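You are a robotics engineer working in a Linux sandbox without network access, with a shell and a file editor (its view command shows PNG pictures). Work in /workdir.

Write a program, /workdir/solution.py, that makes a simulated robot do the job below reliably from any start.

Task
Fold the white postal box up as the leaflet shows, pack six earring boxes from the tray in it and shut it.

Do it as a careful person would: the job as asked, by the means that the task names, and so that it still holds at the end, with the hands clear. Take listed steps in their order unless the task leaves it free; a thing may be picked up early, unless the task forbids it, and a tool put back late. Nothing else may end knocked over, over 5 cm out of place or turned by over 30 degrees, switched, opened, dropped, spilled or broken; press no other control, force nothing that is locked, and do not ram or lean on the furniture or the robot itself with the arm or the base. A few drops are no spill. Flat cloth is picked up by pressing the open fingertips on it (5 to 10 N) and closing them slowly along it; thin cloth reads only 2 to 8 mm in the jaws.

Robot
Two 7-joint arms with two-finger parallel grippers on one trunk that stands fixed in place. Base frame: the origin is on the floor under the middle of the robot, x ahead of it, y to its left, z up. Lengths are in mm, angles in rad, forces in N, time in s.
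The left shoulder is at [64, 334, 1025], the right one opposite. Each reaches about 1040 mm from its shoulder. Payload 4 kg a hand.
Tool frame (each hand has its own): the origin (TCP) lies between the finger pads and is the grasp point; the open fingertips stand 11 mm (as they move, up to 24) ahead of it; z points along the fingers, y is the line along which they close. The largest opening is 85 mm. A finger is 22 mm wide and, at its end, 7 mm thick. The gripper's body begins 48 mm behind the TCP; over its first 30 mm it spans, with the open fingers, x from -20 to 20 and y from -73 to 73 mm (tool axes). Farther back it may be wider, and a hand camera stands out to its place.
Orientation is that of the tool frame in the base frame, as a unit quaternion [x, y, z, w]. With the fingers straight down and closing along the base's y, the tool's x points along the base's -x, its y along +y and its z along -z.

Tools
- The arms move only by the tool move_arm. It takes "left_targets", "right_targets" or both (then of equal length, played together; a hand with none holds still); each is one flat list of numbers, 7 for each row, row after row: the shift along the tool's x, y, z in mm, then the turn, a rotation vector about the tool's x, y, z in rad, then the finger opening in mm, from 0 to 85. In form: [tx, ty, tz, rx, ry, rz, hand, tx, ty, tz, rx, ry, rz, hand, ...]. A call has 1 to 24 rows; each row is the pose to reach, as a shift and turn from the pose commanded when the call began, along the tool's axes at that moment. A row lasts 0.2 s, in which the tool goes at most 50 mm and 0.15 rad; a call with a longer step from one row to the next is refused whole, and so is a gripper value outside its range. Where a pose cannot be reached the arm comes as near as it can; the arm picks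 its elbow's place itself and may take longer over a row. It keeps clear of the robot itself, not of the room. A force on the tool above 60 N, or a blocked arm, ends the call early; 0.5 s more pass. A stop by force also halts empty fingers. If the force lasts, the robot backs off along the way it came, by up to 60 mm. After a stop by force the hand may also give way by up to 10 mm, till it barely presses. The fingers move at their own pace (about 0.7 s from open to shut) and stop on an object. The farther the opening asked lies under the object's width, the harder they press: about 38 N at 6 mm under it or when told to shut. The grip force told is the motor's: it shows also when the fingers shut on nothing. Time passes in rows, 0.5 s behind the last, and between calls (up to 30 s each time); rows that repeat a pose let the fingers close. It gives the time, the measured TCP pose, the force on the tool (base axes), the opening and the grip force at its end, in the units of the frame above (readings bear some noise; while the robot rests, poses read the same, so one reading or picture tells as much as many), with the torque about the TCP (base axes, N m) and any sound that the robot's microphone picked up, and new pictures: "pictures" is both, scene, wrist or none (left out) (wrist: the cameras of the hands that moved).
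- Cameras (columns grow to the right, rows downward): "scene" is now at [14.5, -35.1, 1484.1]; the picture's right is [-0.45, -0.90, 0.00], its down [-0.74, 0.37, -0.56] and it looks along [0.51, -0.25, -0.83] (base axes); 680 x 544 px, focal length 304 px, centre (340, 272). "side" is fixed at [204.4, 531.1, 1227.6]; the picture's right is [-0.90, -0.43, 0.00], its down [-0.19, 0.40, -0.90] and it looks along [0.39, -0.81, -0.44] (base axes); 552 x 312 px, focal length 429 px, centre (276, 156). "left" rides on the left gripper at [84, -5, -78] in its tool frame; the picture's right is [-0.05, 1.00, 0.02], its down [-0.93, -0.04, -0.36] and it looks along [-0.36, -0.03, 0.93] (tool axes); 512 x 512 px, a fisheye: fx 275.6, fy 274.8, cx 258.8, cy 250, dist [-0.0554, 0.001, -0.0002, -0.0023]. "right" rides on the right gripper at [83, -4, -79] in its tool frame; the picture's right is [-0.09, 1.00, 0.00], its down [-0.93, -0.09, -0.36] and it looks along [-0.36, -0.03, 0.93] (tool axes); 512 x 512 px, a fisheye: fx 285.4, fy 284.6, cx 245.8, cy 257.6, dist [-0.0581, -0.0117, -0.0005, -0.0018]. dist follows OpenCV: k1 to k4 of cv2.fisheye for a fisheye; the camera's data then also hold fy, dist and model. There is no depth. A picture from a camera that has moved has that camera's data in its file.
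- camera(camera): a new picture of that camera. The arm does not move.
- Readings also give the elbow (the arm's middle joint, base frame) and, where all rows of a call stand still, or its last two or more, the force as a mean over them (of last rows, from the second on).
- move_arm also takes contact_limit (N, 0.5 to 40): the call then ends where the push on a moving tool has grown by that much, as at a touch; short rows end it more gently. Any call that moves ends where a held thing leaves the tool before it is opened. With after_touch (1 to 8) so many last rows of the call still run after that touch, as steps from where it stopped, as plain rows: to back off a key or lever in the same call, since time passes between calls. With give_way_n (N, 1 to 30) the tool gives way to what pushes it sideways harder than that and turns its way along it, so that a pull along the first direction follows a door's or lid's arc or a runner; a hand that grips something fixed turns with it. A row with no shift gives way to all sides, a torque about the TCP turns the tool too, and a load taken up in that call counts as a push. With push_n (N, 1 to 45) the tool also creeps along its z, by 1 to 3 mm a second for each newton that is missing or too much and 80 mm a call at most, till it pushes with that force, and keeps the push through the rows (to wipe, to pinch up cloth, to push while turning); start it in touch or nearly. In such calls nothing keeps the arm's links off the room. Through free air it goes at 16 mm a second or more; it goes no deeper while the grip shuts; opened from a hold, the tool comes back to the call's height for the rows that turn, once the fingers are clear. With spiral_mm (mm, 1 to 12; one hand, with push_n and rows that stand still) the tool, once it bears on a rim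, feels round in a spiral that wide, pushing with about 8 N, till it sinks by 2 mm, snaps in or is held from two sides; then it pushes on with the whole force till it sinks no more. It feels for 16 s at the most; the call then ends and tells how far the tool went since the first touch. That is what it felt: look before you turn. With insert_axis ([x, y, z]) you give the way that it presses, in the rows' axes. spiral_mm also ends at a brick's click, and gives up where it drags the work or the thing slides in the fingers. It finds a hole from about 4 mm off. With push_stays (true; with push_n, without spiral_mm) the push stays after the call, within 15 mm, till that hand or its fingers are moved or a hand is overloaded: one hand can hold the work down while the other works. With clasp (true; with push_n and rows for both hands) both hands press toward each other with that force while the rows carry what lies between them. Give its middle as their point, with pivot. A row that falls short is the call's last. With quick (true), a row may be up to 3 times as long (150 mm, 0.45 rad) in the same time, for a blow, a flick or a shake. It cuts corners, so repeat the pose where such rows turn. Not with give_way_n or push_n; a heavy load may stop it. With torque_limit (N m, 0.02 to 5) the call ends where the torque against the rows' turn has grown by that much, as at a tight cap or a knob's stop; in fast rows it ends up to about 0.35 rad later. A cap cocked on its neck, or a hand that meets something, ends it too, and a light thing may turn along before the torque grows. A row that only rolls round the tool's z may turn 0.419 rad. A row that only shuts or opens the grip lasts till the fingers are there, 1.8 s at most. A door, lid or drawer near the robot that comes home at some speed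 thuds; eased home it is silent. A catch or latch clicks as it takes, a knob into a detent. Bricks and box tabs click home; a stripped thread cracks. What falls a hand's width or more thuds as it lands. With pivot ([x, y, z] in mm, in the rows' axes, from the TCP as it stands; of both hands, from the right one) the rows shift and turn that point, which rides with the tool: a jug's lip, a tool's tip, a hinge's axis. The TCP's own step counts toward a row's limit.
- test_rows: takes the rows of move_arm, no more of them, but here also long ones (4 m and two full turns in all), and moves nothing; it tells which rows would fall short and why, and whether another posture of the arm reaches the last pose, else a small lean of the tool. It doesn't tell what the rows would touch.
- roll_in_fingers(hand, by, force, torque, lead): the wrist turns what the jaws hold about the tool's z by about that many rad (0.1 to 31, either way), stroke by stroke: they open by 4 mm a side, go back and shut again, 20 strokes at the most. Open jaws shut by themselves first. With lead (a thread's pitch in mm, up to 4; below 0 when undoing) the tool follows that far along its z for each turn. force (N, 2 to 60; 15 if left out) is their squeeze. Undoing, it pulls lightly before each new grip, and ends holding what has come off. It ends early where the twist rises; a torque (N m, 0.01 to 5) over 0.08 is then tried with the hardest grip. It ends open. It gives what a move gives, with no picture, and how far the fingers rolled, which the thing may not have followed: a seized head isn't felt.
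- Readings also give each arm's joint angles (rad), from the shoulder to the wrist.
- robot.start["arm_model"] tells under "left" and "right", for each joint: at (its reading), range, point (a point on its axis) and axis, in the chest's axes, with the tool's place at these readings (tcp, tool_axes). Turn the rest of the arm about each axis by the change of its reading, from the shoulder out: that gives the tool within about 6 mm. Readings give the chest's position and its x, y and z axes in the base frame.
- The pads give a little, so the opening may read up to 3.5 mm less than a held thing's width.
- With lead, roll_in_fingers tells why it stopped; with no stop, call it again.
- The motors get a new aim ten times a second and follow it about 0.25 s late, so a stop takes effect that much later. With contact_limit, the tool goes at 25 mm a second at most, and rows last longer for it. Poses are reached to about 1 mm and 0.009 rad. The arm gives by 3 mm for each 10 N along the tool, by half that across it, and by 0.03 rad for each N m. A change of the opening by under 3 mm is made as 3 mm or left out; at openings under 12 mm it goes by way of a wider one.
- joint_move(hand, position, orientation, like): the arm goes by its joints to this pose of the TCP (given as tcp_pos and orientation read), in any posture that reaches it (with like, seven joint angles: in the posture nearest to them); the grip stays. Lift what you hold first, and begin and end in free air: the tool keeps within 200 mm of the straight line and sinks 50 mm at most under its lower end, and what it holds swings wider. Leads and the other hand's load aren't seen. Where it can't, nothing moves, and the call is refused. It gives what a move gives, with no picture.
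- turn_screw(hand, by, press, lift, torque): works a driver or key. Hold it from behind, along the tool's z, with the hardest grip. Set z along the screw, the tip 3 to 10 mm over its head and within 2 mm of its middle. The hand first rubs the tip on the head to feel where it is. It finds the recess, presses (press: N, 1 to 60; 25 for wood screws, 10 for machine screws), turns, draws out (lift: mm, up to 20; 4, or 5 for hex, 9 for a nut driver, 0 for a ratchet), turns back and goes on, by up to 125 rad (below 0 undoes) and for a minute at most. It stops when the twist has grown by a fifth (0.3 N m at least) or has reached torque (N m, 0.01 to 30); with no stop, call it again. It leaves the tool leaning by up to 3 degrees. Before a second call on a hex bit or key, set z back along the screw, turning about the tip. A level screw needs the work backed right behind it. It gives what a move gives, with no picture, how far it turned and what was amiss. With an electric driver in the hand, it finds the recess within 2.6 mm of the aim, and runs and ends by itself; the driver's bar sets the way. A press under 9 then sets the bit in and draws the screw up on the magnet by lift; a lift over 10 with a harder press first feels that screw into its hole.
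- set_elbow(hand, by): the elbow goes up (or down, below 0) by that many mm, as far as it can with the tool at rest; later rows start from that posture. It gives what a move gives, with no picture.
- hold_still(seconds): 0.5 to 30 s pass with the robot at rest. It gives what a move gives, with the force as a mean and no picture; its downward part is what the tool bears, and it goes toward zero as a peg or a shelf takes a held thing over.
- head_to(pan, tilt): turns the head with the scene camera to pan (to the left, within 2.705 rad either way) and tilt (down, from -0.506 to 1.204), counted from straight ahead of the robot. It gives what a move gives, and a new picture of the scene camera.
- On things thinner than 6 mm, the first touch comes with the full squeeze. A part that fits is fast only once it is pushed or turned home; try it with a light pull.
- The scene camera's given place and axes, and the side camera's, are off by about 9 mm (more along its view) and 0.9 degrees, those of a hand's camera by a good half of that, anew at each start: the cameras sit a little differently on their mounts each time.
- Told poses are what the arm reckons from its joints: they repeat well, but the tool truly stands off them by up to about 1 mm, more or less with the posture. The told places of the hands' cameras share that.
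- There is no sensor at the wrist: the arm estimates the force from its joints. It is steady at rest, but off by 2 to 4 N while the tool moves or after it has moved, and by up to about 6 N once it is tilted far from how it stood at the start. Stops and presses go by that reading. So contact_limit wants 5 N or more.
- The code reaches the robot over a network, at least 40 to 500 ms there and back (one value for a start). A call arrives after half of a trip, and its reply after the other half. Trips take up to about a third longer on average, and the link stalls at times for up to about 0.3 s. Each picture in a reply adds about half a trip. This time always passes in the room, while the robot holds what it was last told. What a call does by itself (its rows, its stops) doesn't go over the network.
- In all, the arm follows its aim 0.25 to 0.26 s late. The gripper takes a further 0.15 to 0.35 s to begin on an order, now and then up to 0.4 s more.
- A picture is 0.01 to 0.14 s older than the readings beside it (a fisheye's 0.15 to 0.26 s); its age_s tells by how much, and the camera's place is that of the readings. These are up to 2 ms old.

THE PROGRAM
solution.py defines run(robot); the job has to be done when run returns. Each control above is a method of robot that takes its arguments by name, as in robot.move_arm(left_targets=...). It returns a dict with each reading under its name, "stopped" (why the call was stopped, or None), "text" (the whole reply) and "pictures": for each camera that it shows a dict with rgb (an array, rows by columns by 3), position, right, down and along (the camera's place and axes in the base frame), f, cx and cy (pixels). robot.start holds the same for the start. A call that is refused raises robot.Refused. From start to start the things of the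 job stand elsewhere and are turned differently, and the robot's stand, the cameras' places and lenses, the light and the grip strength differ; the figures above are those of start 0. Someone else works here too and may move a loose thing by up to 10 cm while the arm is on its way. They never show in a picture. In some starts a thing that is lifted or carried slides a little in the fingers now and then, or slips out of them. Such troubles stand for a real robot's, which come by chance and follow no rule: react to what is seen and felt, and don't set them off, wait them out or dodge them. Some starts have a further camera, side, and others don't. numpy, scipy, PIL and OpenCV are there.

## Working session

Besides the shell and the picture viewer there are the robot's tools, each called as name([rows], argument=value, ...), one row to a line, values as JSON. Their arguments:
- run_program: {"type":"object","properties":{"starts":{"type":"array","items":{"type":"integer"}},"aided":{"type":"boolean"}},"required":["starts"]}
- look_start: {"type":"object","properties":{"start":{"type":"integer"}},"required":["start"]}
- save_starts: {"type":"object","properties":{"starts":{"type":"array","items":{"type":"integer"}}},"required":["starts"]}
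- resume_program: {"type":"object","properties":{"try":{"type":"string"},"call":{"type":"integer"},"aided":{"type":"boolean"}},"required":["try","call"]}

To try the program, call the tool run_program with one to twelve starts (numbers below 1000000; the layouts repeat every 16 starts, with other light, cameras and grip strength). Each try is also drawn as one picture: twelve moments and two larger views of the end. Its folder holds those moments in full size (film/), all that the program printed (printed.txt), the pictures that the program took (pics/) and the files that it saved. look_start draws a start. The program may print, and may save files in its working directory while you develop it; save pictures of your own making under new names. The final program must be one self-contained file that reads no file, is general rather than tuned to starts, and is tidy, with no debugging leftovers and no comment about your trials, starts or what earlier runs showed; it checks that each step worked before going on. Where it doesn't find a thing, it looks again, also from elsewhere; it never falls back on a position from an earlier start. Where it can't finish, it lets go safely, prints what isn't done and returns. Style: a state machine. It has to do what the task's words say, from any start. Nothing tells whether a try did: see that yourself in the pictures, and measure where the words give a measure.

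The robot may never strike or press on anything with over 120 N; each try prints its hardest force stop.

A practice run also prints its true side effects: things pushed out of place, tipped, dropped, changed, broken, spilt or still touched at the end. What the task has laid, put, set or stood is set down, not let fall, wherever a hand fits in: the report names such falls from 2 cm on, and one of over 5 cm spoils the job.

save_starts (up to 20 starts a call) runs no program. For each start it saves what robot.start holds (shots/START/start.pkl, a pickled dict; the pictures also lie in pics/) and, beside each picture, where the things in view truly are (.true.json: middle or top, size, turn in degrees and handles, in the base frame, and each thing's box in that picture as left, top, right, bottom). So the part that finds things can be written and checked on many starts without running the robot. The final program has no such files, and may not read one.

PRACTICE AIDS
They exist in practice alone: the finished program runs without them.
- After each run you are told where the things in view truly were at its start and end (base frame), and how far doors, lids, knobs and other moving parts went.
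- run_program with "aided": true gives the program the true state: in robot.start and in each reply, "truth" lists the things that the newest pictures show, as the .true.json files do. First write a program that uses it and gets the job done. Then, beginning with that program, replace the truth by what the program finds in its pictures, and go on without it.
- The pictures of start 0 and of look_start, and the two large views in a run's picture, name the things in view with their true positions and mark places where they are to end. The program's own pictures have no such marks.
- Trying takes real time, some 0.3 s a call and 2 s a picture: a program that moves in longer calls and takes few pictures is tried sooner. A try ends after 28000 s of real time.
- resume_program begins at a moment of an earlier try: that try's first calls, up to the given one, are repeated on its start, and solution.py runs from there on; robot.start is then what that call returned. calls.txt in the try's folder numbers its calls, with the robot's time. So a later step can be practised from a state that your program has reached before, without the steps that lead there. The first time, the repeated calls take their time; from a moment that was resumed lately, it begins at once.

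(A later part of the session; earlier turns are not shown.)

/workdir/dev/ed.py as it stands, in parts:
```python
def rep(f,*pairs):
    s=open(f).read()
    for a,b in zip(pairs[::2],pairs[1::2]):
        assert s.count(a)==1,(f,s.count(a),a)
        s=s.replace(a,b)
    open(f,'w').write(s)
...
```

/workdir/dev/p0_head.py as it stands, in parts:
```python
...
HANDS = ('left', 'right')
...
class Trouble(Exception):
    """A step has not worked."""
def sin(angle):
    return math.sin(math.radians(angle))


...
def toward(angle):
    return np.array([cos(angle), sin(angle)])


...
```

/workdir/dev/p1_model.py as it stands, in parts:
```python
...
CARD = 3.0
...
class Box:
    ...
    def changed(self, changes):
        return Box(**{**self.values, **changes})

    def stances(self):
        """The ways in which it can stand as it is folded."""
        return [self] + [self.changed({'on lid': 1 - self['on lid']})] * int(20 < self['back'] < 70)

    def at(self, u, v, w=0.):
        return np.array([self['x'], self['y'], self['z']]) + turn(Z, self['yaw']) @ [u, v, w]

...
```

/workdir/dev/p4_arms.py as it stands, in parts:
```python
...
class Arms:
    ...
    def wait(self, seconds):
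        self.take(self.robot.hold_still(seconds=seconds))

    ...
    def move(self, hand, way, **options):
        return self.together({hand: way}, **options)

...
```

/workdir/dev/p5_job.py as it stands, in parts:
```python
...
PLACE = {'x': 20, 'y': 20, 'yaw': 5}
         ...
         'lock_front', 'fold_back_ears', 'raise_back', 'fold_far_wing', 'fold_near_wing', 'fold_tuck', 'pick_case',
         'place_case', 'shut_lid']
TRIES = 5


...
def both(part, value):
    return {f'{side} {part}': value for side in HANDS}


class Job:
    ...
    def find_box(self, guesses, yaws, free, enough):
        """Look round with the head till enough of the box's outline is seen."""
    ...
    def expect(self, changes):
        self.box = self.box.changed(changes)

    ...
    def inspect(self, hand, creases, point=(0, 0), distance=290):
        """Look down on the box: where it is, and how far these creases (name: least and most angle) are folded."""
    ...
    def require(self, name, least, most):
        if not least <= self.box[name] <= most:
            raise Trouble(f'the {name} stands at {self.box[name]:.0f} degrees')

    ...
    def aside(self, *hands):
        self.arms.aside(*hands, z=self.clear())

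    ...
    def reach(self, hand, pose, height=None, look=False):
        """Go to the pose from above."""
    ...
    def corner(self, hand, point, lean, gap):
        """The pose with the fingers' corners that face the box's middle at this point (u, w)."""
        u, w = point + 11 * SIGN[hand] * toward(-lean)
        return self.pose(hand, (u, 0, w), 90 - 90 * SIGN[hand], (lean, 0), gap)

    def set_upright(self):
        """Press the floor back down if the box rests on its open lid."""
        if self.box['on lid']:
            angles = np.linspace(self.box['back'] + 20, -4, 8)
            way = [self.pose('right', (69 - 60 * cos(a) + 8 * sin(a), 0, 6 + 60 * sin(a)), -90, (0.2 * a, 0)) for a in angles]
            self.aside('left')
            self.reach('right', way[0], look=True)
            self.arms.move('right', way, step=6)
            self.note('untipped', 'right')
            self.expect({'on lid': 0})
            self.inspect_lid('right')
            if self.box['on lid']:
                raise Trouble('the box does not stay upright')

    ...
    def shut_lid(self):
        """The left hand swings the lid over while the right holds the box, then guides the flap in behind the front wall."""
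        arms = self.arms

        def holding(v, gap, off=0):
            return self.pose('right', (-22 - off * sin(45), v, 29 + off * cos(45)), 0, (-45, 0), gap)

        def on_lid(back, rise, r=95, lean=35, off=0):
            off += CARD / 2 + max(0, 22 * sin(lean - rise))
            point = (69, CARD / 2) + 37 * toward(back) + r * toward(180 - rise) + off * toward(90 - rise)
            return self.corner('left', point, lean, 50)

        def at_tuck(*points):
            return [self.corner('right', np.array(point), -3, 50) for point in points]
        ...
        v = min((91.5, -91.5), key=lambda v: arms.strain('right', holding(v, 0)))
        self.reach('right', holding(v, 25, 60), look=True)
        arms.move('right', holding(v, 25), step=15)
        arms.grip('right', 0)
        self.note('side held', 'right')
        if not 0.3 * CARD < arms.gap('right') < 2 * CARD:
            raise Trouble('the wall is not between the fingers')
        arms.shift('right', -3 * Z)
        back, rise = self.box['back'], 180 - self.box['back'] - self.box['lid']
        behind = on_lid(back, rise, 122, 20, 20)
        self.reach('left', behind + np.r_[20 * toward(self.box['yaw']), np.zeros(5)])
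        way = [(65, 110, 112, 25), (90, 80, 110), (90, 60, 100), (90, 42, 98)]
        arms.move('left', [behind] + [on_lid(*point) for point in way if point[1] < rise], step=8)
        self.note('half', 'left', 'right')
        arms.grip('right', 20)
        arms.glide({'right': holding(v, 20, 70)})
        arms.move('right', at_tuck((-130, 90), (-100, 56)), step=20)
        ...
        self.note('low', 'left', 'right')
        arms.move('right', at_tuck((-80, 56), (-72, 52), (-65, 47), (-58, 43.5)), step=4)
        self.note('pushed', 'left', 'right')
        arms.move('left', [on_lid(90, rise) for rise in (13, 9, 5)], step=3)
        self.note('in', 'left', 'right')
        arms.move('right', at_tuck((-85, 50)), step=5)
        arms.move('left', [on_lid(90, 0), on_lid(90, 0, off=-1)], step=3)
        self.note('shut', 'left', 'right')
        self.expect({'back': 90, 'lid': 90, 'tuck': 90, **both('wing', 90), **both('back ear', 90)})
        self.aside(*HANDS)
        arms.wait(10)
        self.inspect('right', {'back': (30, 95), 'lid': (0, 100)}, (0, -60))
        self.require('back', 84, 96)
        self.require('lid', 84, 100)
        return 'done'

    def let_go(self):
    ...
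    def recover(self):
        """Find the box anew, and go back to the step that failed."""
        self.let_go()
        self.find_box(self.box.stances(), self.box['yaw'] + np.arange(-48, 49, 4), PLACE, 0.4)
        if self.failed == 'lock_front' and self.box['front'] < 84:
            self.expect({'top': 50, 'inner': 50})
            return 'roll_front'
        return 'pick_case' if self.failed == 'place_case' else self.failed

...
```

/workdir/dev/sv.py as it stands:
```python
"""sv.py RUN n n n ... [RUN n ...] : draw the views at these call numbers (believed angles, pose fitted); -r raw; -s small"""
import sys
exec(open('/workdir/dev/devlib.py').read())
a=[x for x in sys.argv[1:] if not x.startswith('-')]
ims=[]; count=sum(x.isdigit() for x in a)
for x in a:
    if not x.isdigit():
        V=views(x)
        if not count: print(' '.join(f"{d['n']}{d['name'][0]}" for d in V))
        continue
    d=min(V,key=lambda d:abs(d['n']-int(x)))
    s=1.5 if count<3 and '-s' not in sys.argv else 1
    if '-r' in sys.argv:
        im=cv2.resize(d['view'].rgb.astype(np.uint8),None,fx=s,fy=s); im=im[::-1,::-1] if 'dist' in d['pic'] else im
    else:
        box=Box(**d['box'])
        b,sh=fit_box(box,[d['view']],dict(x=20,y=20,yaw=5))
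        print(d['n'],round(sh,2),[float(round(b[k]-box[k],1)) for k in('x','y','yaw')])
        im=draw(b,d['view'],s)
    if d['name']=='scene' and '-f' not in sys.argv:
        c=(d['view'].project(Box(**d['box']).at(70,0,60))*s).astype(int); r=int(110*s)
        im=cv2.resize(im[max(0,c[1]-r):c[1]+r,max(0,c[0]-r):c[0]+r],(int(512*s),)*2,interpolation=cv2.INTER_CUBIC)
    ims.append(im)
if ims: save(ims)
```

```bash
cd /workdir/dev; cat p2_vision.py p3_search.py p3_t_cases.py d_wrap.py; cat lg.sh ed.py
```

```text
# ---------------------------------------------------------------- seeing

CELL = 4.
GRID = np.stack(np.meshgrid(np.arange(-100, 1100, CELL), np.arange(-760, 760, CELL), indexing='ij'), -1)


def cells(points):
    return (np.asarray(points)[..., :2] - GRID[0, 0]) / CELL


class View:
    """One picture with its camera. mount is the camera's own error: a shift (mm) and a turn (degrees)."""

    def __init__(self, picture, name, mount=None, hands=()):
        self.name, self.data, self.hands = name, picture, hands
        self.rgb = np.asarray(picture['rgb'], np.float32)
        self.told = np.array(picture['position'], float)
        self.axes = Rotation.from_matrix(np.array([picture['right'], picture['down'], picture['along']]).T).as_matrix()
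        self.remount(np.zeros(6) if mount is None else mount)
        smooth = cv2.GaussianBlur(self.rgb, (0, 0), 0.7)
        self.light = smooth.min(2)

    def remount(self, mount):
        self.mount = np.array(mount, float)
        self.eye = self.told + self.axes @ self.mount[:3]
        self.R = self.axes @ turn(self.mount[3:], 1.)

    def project(self, points):
        d, c = (np.asarray(points, float) - self.eye) @ self.R, self.data
        r = np.hypot(d[..., 0], d[..., 1]) + 1e-9
        angle = np.arctan2(r, d[..., 2])
        if 'dist' in c:
            bent = angle * np.polyval(list(c['dist'])[::-1] + [1.], angle ** 2)
        else:
            bent = np.tan(np.minimum(angle, 1.3))
        bent = np.where(angle > 1.25, 9., bent) / r
        return np.stack([c['cx'] + c['f'] * bent * d[..., 0], c['cy'] + c.get('fy', c['f']) * bent * d[..., 1]], -1)

    def covers(self, pixels, margin=6):
        h, w = self.light.shape
        inside = (pixels > margin).all(-1) & (pixels < (w - margin, h - margin)).all(-1)
        if 'dist' in self.data:
            inside &= np.linalg.norm(pixels - (self.data['cx'], self.data['cy']), axis=-1) < 1.0 * self.data['f'] - margin
        return inside

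    def unhidden(self, points):
        """Which points no hand or arm hides."""
        clear = np.ones(points.shape[:-1], bool)
        way = points - self.eye
        for middle, R, half in self.hands:
            e, d = (self.eye - middle) @ R, way @ R
            d = np.where(np.abs(d) < 1e-9, 1e-9, d)
            a, b = (-half - e) / d, (half - e) / d
            enter, leave = np.minimum(a, b).max(-1), np.maximum(a, b).min(-1)
            clear &= ~((enter < leave) & (enter > 0) & (enter < 1))
        return clear

    def sample(self, image, pixels):
        pixels = pixels.astype(np.float32)
        return cv2.remap(image, pixels[..., 0], pixels[..., 1], cv2.INTER_LINEAR, borderMode=cv2.BORDER_REPLICATE)

    def from_above(self, z, grid=GRID):
        """The colours of the level z at the grid's points, and which of these the camera sees."""
        points = np.dstack([grid, np.full(grid.shape[:2], z)])
        pixels = self.project(points)
        return self.sample(self.rgb, pixels), self.covers(pixels) & self.unhidden(points)


def hand_solids(tcp, R, gap, elbow=None):
    """Boxes (middle, axes, half sizes) that enclose a hand and, given its elbow, its arm."""
    tip = finger_reach(gap)
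    parts = [((0, 0, -110), (42, 48, 62)), ((0, 0, -70), (22, 76, 30))]
    for s in (1, -1):
        parts += [((0, s * (gap / 2 + 7), tip - 20), (13, 9, 22)),
                  ((0, s * (gap / 2 + 16), tip - 52), (22, 28, 20))]
    if elbow is not None:
        parts += [((65, 0, -105), (50, 52, 38)), ((0, 0, -260), (55, 55, 110))]
    solids = [(tcp + R @ middle, R, np.array(half, float)) for middle, half in parts]
    if elbow is not None:
        wrist = tcp - 310 * R[:, 2]
        along = unit(np.array(elbow) - wrist)
        across = unit(np.cross(along, [0.1, 0.2, 1.]))
        solids.append(((wrist + elbow) / 2, np.array([across, np.cross(along, across), along]).T, np.array([60, 60, 220.])))
    return solids


def finger_reach(gap):
    """How far the finger ends stand ahead of the TCP."""
    return math.sqrt(57.5 ** 2 - (gap / 2 - 5.5) ** 2) - 33.


def visible_edges(box, view):
    """Outline points that the view should show with the table or a dark cut edge beyond them."""
    found = []
    for name, (R, t) in box.frames().items():
        points, normals, cut = SAMPLES[name]
        facing = (view.eye - t) @ R[:, 2]
        flat = np.c_[points, np.full(len(points), math.copysign(CARD / 2, facing))]
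        P, N = flat @ R.T + t, np.c_[normals, np.zeros(len(points))] @ R.T
        sight = (view.eye - P) / np.linalg.norm(view.eye - P, axis=1, keepdims=True)
        edge_shows = cut & ((sight * N).sum(1) > 0.45)
        out = N - edge_shows[:, None] * np.sign(facing) * R[:, 2]
        pixels = view.project(P)
        before, beyond = box.hits(view.eye, P - 2.5 * out), box.hits(view.eye, P + 2.5 * N, skip=name)
        good = view.covers(pixels) & view.unhidden(P - 3 * out) & view.unhidden(P + 3 * out)
        good &= (before > 0.99) & np.isfinite(before)
        good &= np.where(edge_shows, beyond > 0.99, np.isinf(beyond) & (np.abs(sight @ R[:, 2]) > 0.25))
        along = view.project(P + np.cross(R[:, 2], N)) - pixels
        across = along[:, ::-1] * (1, -1) / (np.linalg.norm(along, axis=1, keepdims=True) + 1e-9)
        across *= np.sign(((view.project(P + out) - pixels) * across).sum(1, keepdims=True))
        if good.any():
            found.append((name, flat[good], pixels[good], across[good]))
    return found


def find_edges(view, pixels, across, span):
    """Where, within span pixels across the expected edge, white card ends; and whether it does."""
    steps = np.arange(-span - 3, span + 3.01, 0.5)
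    light = view.sample(view.light, pixels[:, None] + steps[None, :, None] * across[:, None])
    fall = (light[:, :-4] - light[:, 4:])[:, 3:-3]
    steps = steps[5:-5]
    best = np.argmax(fall[:, 1:-1] * (1 - 0.4 * (steps[1:-1] / span) ** 2), 1) + 1
    rows = np.arange(len(best))
    a, b, c = fall[rows, best - 1], fall[rows, best], fall[rows, best + 1]
    shift = steps[best] + 0.25 * (a - c) / np.minimum(a - 2 * b + c, -1e-6)
    real = (b >= a) & (b >= c) & (b > 8) & (b > 0.1 * light[rows, best + 2])
    return pixels + np.where(real, shift, 0)[:, None] * across, real


def fit_box(box, views, free, spans=(8, 4, 2.5), remount=False):
    """Move the free values (name: how far they may be off) till the outline lies on the pictures' edges.

    Gives the box and the share of its expected outline that was found. With remount the cameras' mounts move too.
    """
    names = list(free)
    cameras = sorted({view.name for view in views}) if remount else []
    loose = np.array([free[n] for n in names] + [5, 5, 5, 0.6, 0.6, 0.6] * len(cameras), float)
    prior = np.array([box[n] for n in names] + [0.] * 6 * len(cameras))
    x = np.r_[prior[:len(names)], [v for c in cameras for v in next(w for w in views if w.name == c).mount]]

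    def apply(x):
        for view in views if remount else ():
            at = len(names) + 6 * cameras.index(view.name)
            view.remount(x[at:at + 6])
        return box.changed(dict(zip(names, x)))

    def misses(x):
        frames = apply(x).frames()
        return np.concatenate([((view.project(flat @ frames[name][0].T + frames[name][1]) - seen) * across).sum(1)
                               for view, name, flat, seen, across in matches])

    for span in spans:
        matches, expected, now = [], 0, apply(x)
        for view in views:
            for name, flat, pixels, across in visible_edges(now, view):
                seen, real = find_edges(view, pixels, across, span)
                matches.append((view, name, flat[real], seen[real], across[real]))
                expected += len(real)
        if sum(len(m[2]) for m in matches) < 8:
            return box, 0.
        for step in range(4):
            miss = misses(x)
            if step % 2 == 0:
                slope = np.array([(misses(x + 0.01 * e) - miss) / 0.01 for e in np.eye(len(x))]).T
            weight = 1 / (1 + (miss / (span / 4)) ** 2) ** 2
            x = x - np.linalg.solve(slope.T @ (weight[:, None] * slope) + np.diag(4 / loose ** 2),
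                                    slope.T @ (weight * miss) + 4 * (x - prior) / loose ** 2)
    miss = misses(x)
    fit_box.debug = matches, miss  # dev
    return apply(x), float((np.abs(miss) < 0.6 * span).sum() / expected)


def tint(rgb):
    """Colour without brightness, so that shadows don't show."""
    red, green, blue = np.moveaxis(np.log(cv2.GaussianBlur(rgb, (0, 0), 0.6) + 3), -1, 0)
    return np.dstack([red - blue, green - (red + blue) / 2])


def cast(points, eye, z):
    """Where the points appear on the level z."""
    return (eye + (points - eye) * ((eye[2] - z) / np.maximum(eye[2] - points[..., 2:], 20)))[..., :2]


def square(middle, reach, cell=1):
    return np.moveaxis(np.mgrid[-reach:reach:cell, -reach:reach:cell], 0, -1) + middle[:2]


def paint(grid, polygons):
    """A slightly blurred picture of these polygons (corners, value from 0 to 1) on a grid of 1 mm."""
    image = np.zeros(3 * np.array(grid.shape[:2]), np.uint8)
    for corners, value in polygons:
        cv2.fillPoly(image, [np.round(48 * (corners - grid[0, 0])[:, ::-1] + 16).astype(np.int32)], 255 * value, shift=4)
    image = cv2.resize(image, grid.shape[1::-1], interpolation=cv2.INTER_AREA)
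    return cv2.GaussianBlur(image.astype(np.float32) / 255, (0, 0), 1.2)


def white_faces(box, eye, grid):
    """The box's white faces as they appear against the table; its cut edges are brown."""
    faces, edges = [], []
    for name, (R, t) in box.frames().items():
        up = np.sign((eye - t) @ R[:, 2]) * CARD / 2 * R[:, 2]
        faces.append(PANELS[name][3] @ R[:, :2].T + t + up)
        points, normals, cut = SAMPLES[name]
        P, N = points[cut] @ R[:, :2].T + t, normals[cut] @ R[:, :2].T
        along = 2.5 * np.cross(N, R[:, 2])
        pieces = np.stack([along + up, along - up, -along - up, -along + up], 1) + (P + 0.05 * N)[:, None]
        edges.append(pieces[((eye - P) * N).sum(1) > 0])
    edges = np.vstack(edges)
    edges = edges[box.hits(eye, edges.mean(1)) > 0.995]
    return paint(grid, [(cast(face, eye, box['z']), 1) for face in faces] + [(e, 0.3) for e in cast(edges, eye, box['z'])])


def read_creases(box, view, table, creases):
    """Gives the box with each of these creases (name: least and most angle) as the picture shows it."""
    grid = square(box.at(60, 0), 280)
    rgb, seen = view.from_above(box['z'], grid)
    colour, faces = tint(rgb), white_faces(box, view.eye, grid)
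    off_white = np.linalg.norm(colour - np.median(colour[seen & (faces > 0.9)], 0), axis=2)
    near = seen & (faces < 0.1) & ndimage.maximum_filter(faces > 0.9, 41)
    white = np.clip(1.1 - 1.2 * off_white / np.median(off_white[near]), 0, 1)
    least_miss = np.where(table.inland(grid) > 5, -1, -0.3)  # beyond the table, other things may be white too

    def misfit(guess):
        return (np.maximum(white_faces(guess, view.eye, grid) - white, least_miss) ** 2)[seen].sum()

    for step, reach in ((5, 360), (2, 10), (1, 2)):
        for name, (least, most) in creases.items():
            angles = np.arange(max(least, box[name] - reach), min(most, box[name] + reach) + 0.1, step)
            box = min([box] + [box.changed({name: angle}) for angle in angles], key=misfit)
    read_creases.misfit = misfit  # dev
    read_creases.debug = white * seen, white_faces(box, view.eye, grid)  # dev
    return box


def silhouette(box, eye):
    """The cells of the table that the box hides from the eye."""
    mask = np.zeros(GRID.shape[:2], np.uint8)
    for name, (R, t) in box.frames().items():
        corners = cast(PANELS[name][3] @ R[:, :2].T + t, eye, box['z'])
        cv2.fillPoly(mask, [np.round(16 * cells(corners)[:, ::-1]).astype(np.int32)], 1, shift=4)
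    return mask > 0


def slopes(image, blur):
    return np.dstack(np.gradient(cv2.GaussianBlur(image.astype(np.float32), (0, 0), blur)))


def search_box(box, view, yaws):
    """Look all over the table for the box's outline at these turns; gives the box there and how well it matches."""
    rgb, seen = view.from_above(box['z'])
    edges = slopes(np.log(rgb.min(2) + 10), 1.2) * seen[..., None]
    edges /= np.linalg.norm(edges, axis=2, keepdims=True) + 0.04
    best, found = -1., box
    for yaw in yaws:
        shape = slopes(silhouette(box.changed({'yaw': yaw}), view.eye), 1.)
        left, top, width, height = cv2.boundingRect(shape.any(2).astype(np.uint8))
        match = cv2.matchTemplate(edges, shape[top:top + height, left:left + width], cv2.TM_CCORR)
        _, score, _, (column, row) = cv2.minMaxLoc(match / np.linalg.norm(shape, axis=2).sum())
        if score > best:
            best = score
            found = box.changed({'x': box['x'] + CELL * (row - top), 'y': box['y'] + CELL * (column - left), 'yaw': yaw})
    return found, best



HANDY = (450, -50, 90)
OVERHANG = -1000


class Table:
    """The table's front edge, and how far each spot is from the things that stand on it."""

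    def __init__(self, view, box):
        rgb, seen = view.from_above(box['z'])
        red, green, blue = np.log(cv2.GaussianBlur(rgb, (0, 0), 0.7) + 8).transpose(2, 0, 1)
        colour = np.dstack([red - green, blue - green, 0.3 * green])
        from_box = CELL * ndimage.distance_transform_edt(~silhouette(box, view.eye))
        around = seen & (from_box > 10) & (from_box < 60)
        bare = around & (np.linalg.norm(colour - np.median(colour[around], 0), axis=2) < 0.08)
        x, y = ((GRID - box.at(0, 0)[:2]) / 300).transpose(2, 0, 1)
        terms = np.dstack([np.ones_like(x), x, y, x * x, x * y, y * y])
        for reach in (120, 240, 400):
            A = terms[bare]
            shading = terms @ np.linalg.solve(A.T @ A + np.diag([0, 5, 5, 50, 50, 50]), A.T @ colour[bare])
            bare = (np.linalg.norm(colour - shading, axis=2) < 0.085) & (from_box < reach)
            bare = ndimage.binary_propagation(around & bare, mask=ndimage.binary_opening(bare, iterations=2))
        columns = np.flatnonzero(bare.sum(0) > 25)
        front = GRID[bare[:, columns].argmax(0), columns]
        lines = [np.polyfit((a[1], b[1]), (a[0], b[0]), 1) for a in front[::4] for b in front[::4] if b[1] - a[1] > 100]
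        if not lines:
            raise Trouble('the table is not in sight')
        self.edge = max(lines, key=lambda line: (np.abs(np.polyval(line, front[:, 1]) - front[:, 0]) < 6).sum())
        things = ndimage.binary_opening(~bare & (from_box > 9) & (self.inland(GRID) > 15), np.ones((3, 3)))
        self.space = CELL * (ndimage.distance_transform_edt(~things) - ndimage.distance_transform_edt(things))

    def inland(self, points):
        return points[..., 0] - np.polyval(self.edge, points[..., 1])

    def room(self, points):
        return ndimage.map_coordinates(self.space, np.moveaxis(cells(points), -1, 0), order=1, mode='nearest')

    def crowding(self, places, spots):
        """For each place (x, y, yaw) of the box, how much its spots (u, v, room, way to the edge) lack."""
        places, spots = np.asarray(places, float)[..., None, :], np.asarray(spots, float)
        at = (places[..., 0] + 1j * places[..., 1]
              + (spots[:, 0] + 1j * spots[:, 1]) * np.exp(1j * np.radians(places[..., 2])))
        points = np.stack([at.real, at.imag], -1)
        return np.maximum(0, np.maximum(spots[:, 2] - self.room(points), spots[:, 3] - self.inland(points)))

    def cost(self, places, spots):
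        """Low where the box has room and lies handy: before the robot, with its lid to the left."""
        return (self.crowding(places, spots) ** 2).sum(-1) + ((np.subtract(places, HANDY) / (8, 20, 1.5)) ** 2).sum(-1)

    def best_place(self, spots):
        places = np.mgrid[400:600:5, -260:140:5, 65:116:5].reshape(3, -1).T
        return places[np.argmin(np.concatenate([self.cost(part, spots) for part in np.array_split(places, 20)]))]

    def way(self, start, goal, spots, steps=16):
        """Places along which the box can slide from start to goal clear of everything."""
        def strain(middle):
            places = np.vstack([start, middle.reshape(-1, 3), goal])
            passed = np.vstack([places[1:-1], (places[1:] + places[:-1]) / 2])
            return np.r_[(np.diff(places, axis=0) * (1, 1, 3)).ravel(), self.crowding(passed, spots).ravel()]

        middle = optimize.least_squares(strain, np.linspace(start, goal, steps + 1)[1:-1].ravel(), max_nfev=40).x
        return np.vstack([start, middle.reshape(-1, 3), goal])


# ---------------------------------------------------------------- the earring boxes
# An earring box is called a case here; its place is [x, y, yaw].

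CASE_SIDE, CASE_HEIGHT = 39., 16.
TRAY_FLOOR, TRAY_RIM = 4., 11.


def case_outline(case, eye, top):
    """The case as it appears on the level of its top."""
    corners = np.array([[*(case[:2] + CASE_SIDE / math.sqrt(2) * toward(case[2] + angle)), z]
                        for angle in range(45, 360, 90) for z in (top, top - CASE_HEIGHT)])
    return cv2.convexHull(cast(corners, eye, top).astype(np.float32))[:, 0]


def blueness(rgb, white):
    warm, green = np.moveaxis(tint(rgb) - white, -1, 0)
    return -warm - np.abs(green)


def find_cases(view, white, top, grid):
    """The places of the cases on this grid, whose tops are about at the given level."""
    rgb, seen = view.from_above(top, grid)
    blue = np.clip((blueness(rgb, white) - 0.03) / 0.15, 0, 1) * seen
    from_middle = np.linalg.norm(square(np.zeros(2), 40), axis=2)
    inside, around = from_middle < 18, (from_middle > 30) & (from_middle < 38)
    score, cases = cv2.filter2D(blue, -1, inside / inside.sum() - around / around.sum()), []
    while score.max() > 0.42:
        cases.append(np.r_[grid.reshape(-1, 2)[score.argmax()], 0])
        score[np.linalg.norm(grid - cases[-1][:2], axis=2) < 35] = 0
    misfits = np.zeros(len(cases))
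    for i in list(range(len(cases))) * 2:
        cases[i], misfits[i] = fit_case(view, white, top, cases[i], cases[:i] + cases[i + 1:])
    find_cases.debug = misfits  # dev
    return [case for case, misfit in zip(cases, misfits) if misfit < 0.4]


def fit_case(view, white, top, case, others):
    """Gives the case's exact place, and the share of its area by which the picture differs from that."""
    grid = square(case, 42)
    rgb, seen = view.from_above(top, grid)
    blue, from_middle = blueness(rgb, white), np.linalg.norm(grid - case[:2], axis=2)
    blue = np.clip(1.3 * blue / max(0.1, np.percentile(blue[from_middle < 18], 65)) - 0.15, 0, 1)
    seen &= (from_middle < 40) & (paint(grid, [(case_outline(other, view.eye, top), 1) for other in others]) < 0.1)

    def misfit(place):
        printed = np.abs((grid - place[:2]) @ turn(Z, place[2])[:2, :2]).max(2) < 14
        misses = (paint(grid, [(case_outline(place, view.eye, top), 1)]) - blue) ** 2
        return (misses * np.where(printed, 0.2, 1))[seen].sum() / CASE_SIDE ** 2

    case = min((np.r_[case[:2], yaw] for yaw in range(0, 90, 15)), key=misfit)
    options = {'initial_simplex': np.vstack([case, case + np.diag([3, 3, 6])]), 'xatol': 0.2, 'fatol': 1}
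    found = optimize.minimize(misfit, case, method='Nelder-Mead', options=options)
    return found.x, found.fun + 0.6 * (1 - seen[from_middle < 20].mean())


def finger_prints(point, closing, reaches=(25, 32, 39)):
    """Points under the two fingers as they stand open about a case."""
    return np.array([point[:2] + s * reach * toward(closing) + across * toward(closing + 90)
                     for s in (1, -1) for reach in reaches for across in (-11, -5, 0, 5, 11)])


def clearance(points, cases):
    """How far the points stay from these cases."""
    return min([np.abs((points - case[:2]) @ turn(Z, case[2])[:2, :2]).max(1).min() - CASE_SIDE / 2 for case in cases] + [99])



# ================= development wrapper
import zlib, pickle, time as _time, traceback
np.set_printoptions(suppress=True, precision=1, linewidth=250)
SHORT = {'front wall': 'front', 'wall top': 'top', 'inner wall': 'inner', 'back wall': 'back', 'lid flap': 'tuck', 'left lid wing': 'left wing', 'right lid wing': 'right wing'}
ABBR = lambda k: k if ' ' not in k else ''.join(w[0] for w in k.split())
def log(*a):
    with open('log.txt', 'a') as f: print(*a, file=f)
def fmt(v):
    if isinstance(v, (float, np.floating)): return f'{v:.2f}' if abs(v) < 2 else f'{v:.1f}'
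    if isinstance(v, dict): return '{' + ' '.join(f'{ABBR(k)}={fmt(x)}' for k, x in v.items()) + '}'
    return str(v)
class Counting:
    def __init__(s, robot): s.r, s.n = robot, 0
    def __getattr__(s, name):
        f = getattr(s.r, name)
        if name in ('start', 'Refused'): return f
        def call(**k):
            s.n += 1
            r = f(**k)
            extra = [l[:170] for l in r['text'].split('\n') if not l.startswith(('time', 'left_', 'right_', 'chest', 'head', 'left joints', 'right joints', 'picture', 'Picture')) and 'changed by as much' not in l and 'stops so far' not in l and name != 'camera']
            if extra: log(f'  #{s.n} note:', extra)
            return r
        return call
def true_box(reply):
    T = {}
    for t in reply.get('truth', []):
        if t['name'] == 'white postal box': T.update(x=t['centre'][0], y=t['centre'][1], z=t['foot_top_z'][0], yaw=t['yaw'] + 90, tip=t['tilt'])
        elif 'now' in t and t['name'].startswith('white'): T[SHORT.get(t['name'][17:], t['name'][17:])] = t['now']
    return T
class DevJob(Job):
    def __init__(s, robot):
        super().__init__(Counting(robot))
        s.seen = {}
    def view(s, camera):
        v = super().view(camera)
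        if KEEP:
            pic = dict(v.data); pic['rgb'] = cv2.imencode('.png', np.asarray(pic['rgb']))[1]
            with open('views.pkl', 'ab') as f:
                pickle.dump(dict(n=s.robot.n, name=camera, pic=pic, hands=v.hands, mount=v.mount, box=s.box and s.box.values, truth=s.arms.reply.get('truth'), state=getattr(s, 'state', '')), f)
        return v
    def note(s, tag, *hands, **k):
        A = s.arms
        t = f'#{s.robot.n} t={A.reply["time"]:.0f} {tag} ' + ' '.join(f'{a}={fmt(b)}' for a, b in k.items())
        for h in hands:
            t += f' | {h[0]} {s.box.local(A.measured(h)[:3])} e={A.give(h)} f={A.force(h)} g={A.gap(h)}'
        T = true_box(A.reply)
        if 'x' in T and s.box and not hands:
            c = s.box.point('floor', 0, 0)
            t += f' ERR {c[0] - T["x"]:.1f},{c[1] - T["y"]:.1f},{wrap(s.box["yaw"] - T["yaw"]):.1f}'
        new = {a: b for a, b in T.items() if abs(b - s.seen.get(a, 0)) > 0.9}
        s.seen.update(new)
        log(t + (' || ' + fmt(new) if new else ''))
        if tag == 'TROUBLE':
            log('   at', [(f.name, f.lineno) for f in traceback.extract_tb(__import__('sys').exc_info()[2])][1:])
            s.nt = getattr(s, 'nt', 0) + 1
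            if s.nt > MAXT: raise SystemExit
        if tag in PEEK: s.view(PEEK[tag]); s.note('peek')
        if tag == 'STATE':
            with open('states.txt', 'a') as f:
                print(s.robot.n, k['name'], pickle.dumps({a: (b.values if isinstance(b, Box) else b) for a, b in vars(s).items() if a not in ('robot', 'arms', 'seen', 'table')} | {'edge': s.table and s.table.edge, 'space': s.table and zlib.compress(pickle.dumps(s.table.space.astype(np.int16)))} | {'aim': A.aim, 'clicks': A.clicks}).hex(), file=f)
            if k['name'] == STOP: raise SystemExit
def run(robot):
    job = DevJob(robot)
    try:
        if RESUME:
            rec = RESUME[min(RESUME, key=lambda t: abs(t - robot.start['time']))]; job.robot.n = rec[2]
            d = pickle.loads(bytes.fromhex(rec[1]))
            job.arms.aim = d.pop('aim'); job.box = Box(**d.pop('box'))
            job.table = Table.__new__(Table); job.table.edge = d.pop('edge'); sp = d.pop('space'); job.table.space = sp and pickle.loads(zlib.decompress(sp)).astype(float)
            d.pop('table', None); job.arms.clicks = d.pop('clicks', 0)
            vars(job).update(d)
            job.state = rec[0]; job.run()
        else:
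            job.run()
    except SystemExit:
        pass
    except Exception:
        log('FAIL', traceback.format_exc().strip().split('\n')[-1], [(f.name, f.lineno) for f in traceback.extract_tb(__import__('sys').exc_info()[2])][2:])
#!/bin/bash
# lg.sh RUNPREFIX [grep pattern] [width] [from call] [to call]
cd /workdir/runs
for d in $(ls -d $1 $1_* 2>/dev/null | sort -V); do echo "== $d"; awk -v a=${4:-0} -v b=${5:-99999} '{if (match($0,/#[0-9]+/)) n=substr($0,RSTART+1,RLENGTH-1)+0; if (n>=a && n<=b) print}' $d/log.txt | grep -E "${2:-.}" | sed -E 's/ t=[0-9]+//; s/\.0\b//g; s/\[ +/[/g; s/ +/ /g; s/\. /  /g; s/\.\]/]/g; s/ +/ /g' | cut -c1-${3:-170}; done
def rep(f,*pairs):
    s=open(f).read()
    for a,b in zip(pairs[::2],pairs[1::2]):
        assert s.count(a)==1,(f,s.count(a),a)
        s=s.replace(a,b)
    open(f,'w').write(s)
def cut(f,a,b,new):
    s=open(f).read(); i=s.index(a); j=s.index(b,i+1) if b else len(s)
    open(f,'w').write(s[:i]+new+s[j:])
```

```bash
cd /workdir/dev; ./lg.sh 047 'half|low|pushed| in |shut|inspect|TROUBLE' 220 | tail -12; python3 sv.py 047_start14 | tail -5; ls ../runs | tail -8; nproc; df -h /workdir | tail -1
```

```text
#540 inspect shares=[0.59, 0.09] angles={} ERR -1.1,-0.9,-0.4
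#568 inspect shares=[0.56, 0.05] angles={} ERR -1.2,-1.8,-0.3
#568 STATE name=shut_lid ERR -0.4,-1.6,-0.5
#575 inspect shares=[0.66, 0.54] angles={back=39.6 lid=4.6} ERR -0.4,-1.6,-0.5
#589 half | l [5.7 -0.1 98.2] e=[0.1 -0.5 -0.7] f=[-2 -0.9 1.3] g=50.4 | r [-20.7 -93.2 29.2] e=[1.7 1.3 3.2] f=[0.9 2.6 5.6] g=2.9 || {x=441 y=-21 lid=47.3}
#596 low | l [-10.8 0.2 68 ] e=[-0.2 -0.3 0.1] f=[-0.9 -1.9 3.2] g=50.4 | r [-111.8 0.6 55.6] e=[-0.6 -0.8 0.2] f=[1.2 -0.7 -0.4] g=51.1 || {lid=71.7 back=91.3}
#597 pushed | l [-10.2 0.1 68.4] e=[-0.1 0.3 0.5] f=[-1.5 0.1 4.4] g=50.4 | r [-70.7 0.5 42.6] e=[-0.5 -1.7 -0.4] f=[0.8 -4.1 -2.3] g=50.9 || {tuck=95.6}
#600 in | l [-14.8 -0 55.1] e=[0 0.7 2.2] f=[-1.9 1.7 6.9] g=50.4 | r [-70.7 1.4 41.4] e=[-1.5 -1.7 -1.6] f=[-0.2 -3.4 -3.4] g=50.9 || {lid=82.2}
#604 shut | l [-17.5 0.5 45.6] e=[-0.5 -0.5 0.3] f=[-1.5 -3.5 3.9] g=50.4 | r [-96.9 0.7 50.2] e=[-0.7 -0.9 0.8] f=[0.4 0.5 -1.1] g=51.1 || {lid=94.2 tuck=84.8 back=86.2}
#611 inspect shares=[0.72] angles={back=82.6 lid=95.5} ERR -1.9,-1.2,0.1
#611 TROUBLE text=the back stands at 83 degrees ERR 1,-1.8,0
 at [('shut_lid', 1459), ('require', 897)]
376r 380s 383r 387r 396r 407r 410r 415r 424r 435r 438r 443r 448s 451r 454r 459r 469r 481r 484r 488r 498r 510r 513r 518r 528r 540r 543r 547r 556r 568r 572s 575r 579r 591s 599r 602r 606s 611r
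045_start14
045_start2
045_start4
045_start7
046_start1
046_start14
046_start7
047_start14
2
/dev/vda        252G  2.4G   79G   3% /
```

```bash
cd /workdir/dev; python3 sv.py 047_start14 606 611; ls ../runs/047_start14 ../runs/047_start14/film
```

```text
606 0.37 [0.2, -1.6, -0.7]
611 0.55 [2.4, -0.7, -0.2]
../runs/047_start14:
calls.txt
film
film.png
log.txt
pics
printed.txt
solution.py
states.txt
views.pkl

../runs/047_start14/film:
00_0s.png
01_46s.png
02_97s.png
03_154s.png
04_259s.png
05_369s.png
06_567s.png
07_779s.png
08_873s.png
09_926s.png
10_1035s.png
11_1115s.png
```

View /tmp/m.png

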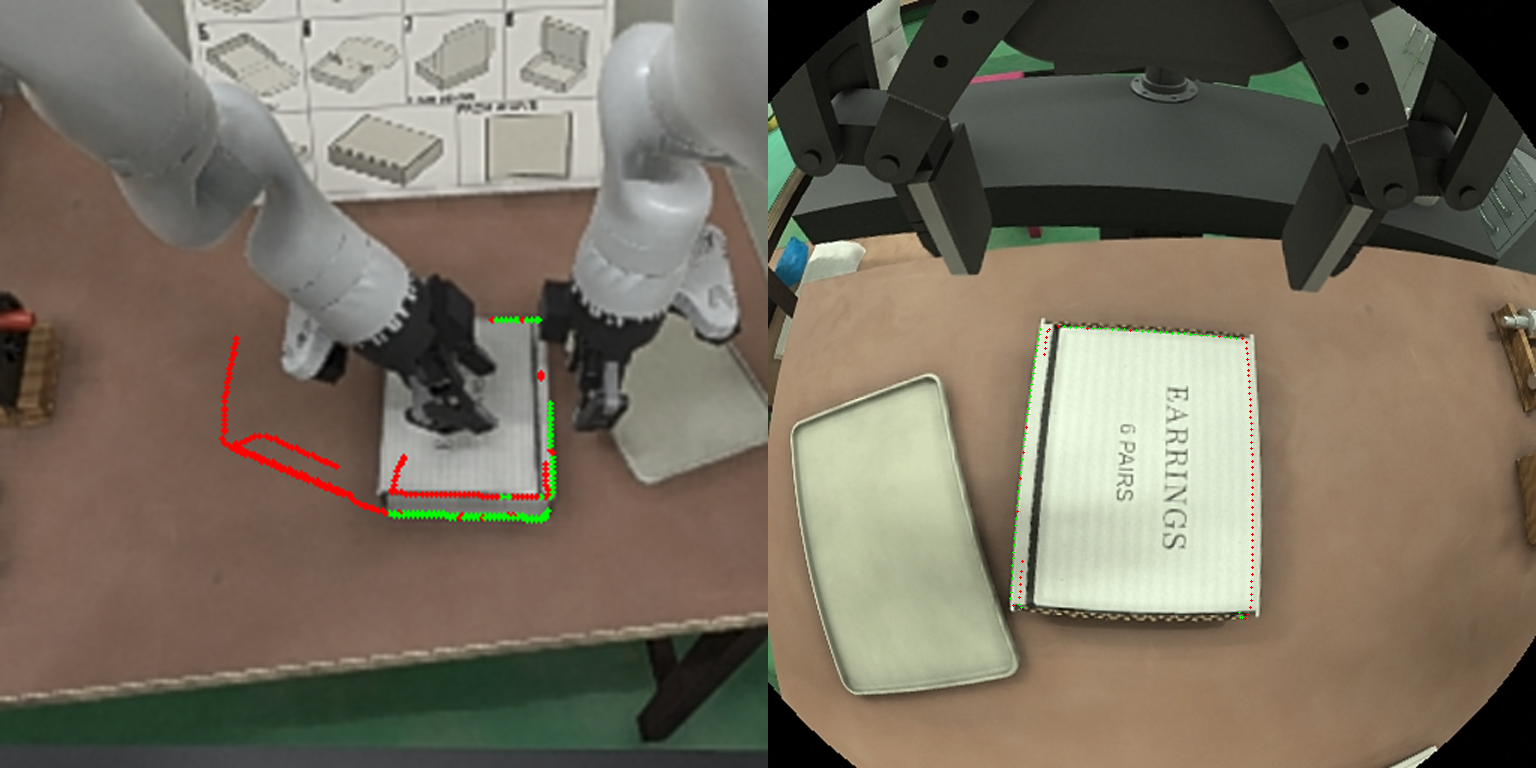

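```bash
cd /workdir/dev; cat > /tmp/e.py <<'EOF'
import sys; sys.path.insert(0,'/workdir/dev')
from ed import *
f='/workdir/dev/p5_job.py'
rep(f,
"""        def on_lid(back, rise, r=95, lean=35, off=0):
            off += CARD / 2 + max(0, 22 * sin(lean - rise))
            point = (69, CARD / 2) + 37 * toward(back) + r * toward(180 - rise) + off * toward(90 - rise)
            return self.corner('left', point, lean, 50)

""","",
"""    def set_upright(self):""",
"""    def on_lid(self, back, rise, r=95, lean=35, off=0):
        \"\"\"The left hand's pose on the lid's outer face, at r from its crease.\"\"\"
        off += CARD / 2 + max(0, 22 * sin(lean - rise))
        point = (69, CARD / 2) + 37 * toward(back) + r * toward(180 - rise) + off * toward(90 - rise)
        return self.corner('left', point, lean, 50)

    def set_upright(self):""",
"""then guides the flap in behind the front wall.\"\"\"
        arms = self.arms
""","""then guides the flap in behind the front wall.\"\"\"
        arms, on_lid = self.arms, self.on_lid
""",
"back, rise = self.box['back'], 180 - self.box['back'] - self.box['lid']","back, rise = self.box['back'], self.box.lid_rise()",
"""        self.expect({'back': 90, 'lid': 90, 'tuck': 90, **both('wing', 90), **both('back ear', 90)})
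        self.aside(*HANDS)
        arms.wait(10)
        self.inspect('right', {'back': (30, 95), 'lid': (0, 100)}, (0, -60))
        self.require('back', 84, 96)
        self.require('lid', 84, 100)
        return 'done'
""","""        self.expect(SHUT)
        return 'check_lid'

    def check_lid(self):
        \"\"\"See that the lid stays down with the hands clear; press it home once more if it is just ajar.\"\"\"
        self.aside(*HANDS)
        self.arms.wait(10)
        self.inspect('right', {'lid': (30, 100)}, (0, -60))
        rise = self.box.lid_rise()
        if rise < 6:
            return 'done'
        if rise < 15:
            self.reach('left', self.on_lid(90, 25), look=True)
            self.arms.move('left', self.on_lid(90, 0, off=-1), step=3)
        raise Trouble(f'the lid stands open by {rise:.0f} degrees')
""",
"""        self.find_box(self.box.stances(), self.box['yaw'] + np.arange(-48, 49, 4), PLACE, 0.4)
""","""        shutting = self.failed in ('shut_lid', 'check_lid')
        shapes = [self.box.changed(shape) for shape in (SHUT, *SPRUNG)] if shutting else self.box.stances()
        self.find_box(shapes, self.box['yaw'] + np.arange(-48, 49, 4), PLACE, 0.4)
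        if shutting:
            return 'check_lid' if self.box.lid_rise() < 15 else 'shut_lid'
""",
"'place_case', 'shut_lid']","'place_case', 'shut_lid', 'check_lid']",
"TRIES = 5\n","""SHUT = {'back': 87, 'lid': 93, 'tuck': 87, 'left wing': 95, 'right wing': 95, 'left back ear': 92, 'right back ear': 92}
SPRUNG = [{'back': 45, 'lid': lid, 'tuck': 55} for lid in (5, 30, 55)]
TRIES = 5
""")
rep('/workdir/dev/p1_model.py',"""    def at(self, u, v, w=0.):""","""    def lid_rise(self):
        return 180 - self['back'] - self['lid']

    def at(self, u, v, w=0.):""")
EOF
python3 /tmp/e.py && ./build.py --maxt 6
```

```text
(no output)
```

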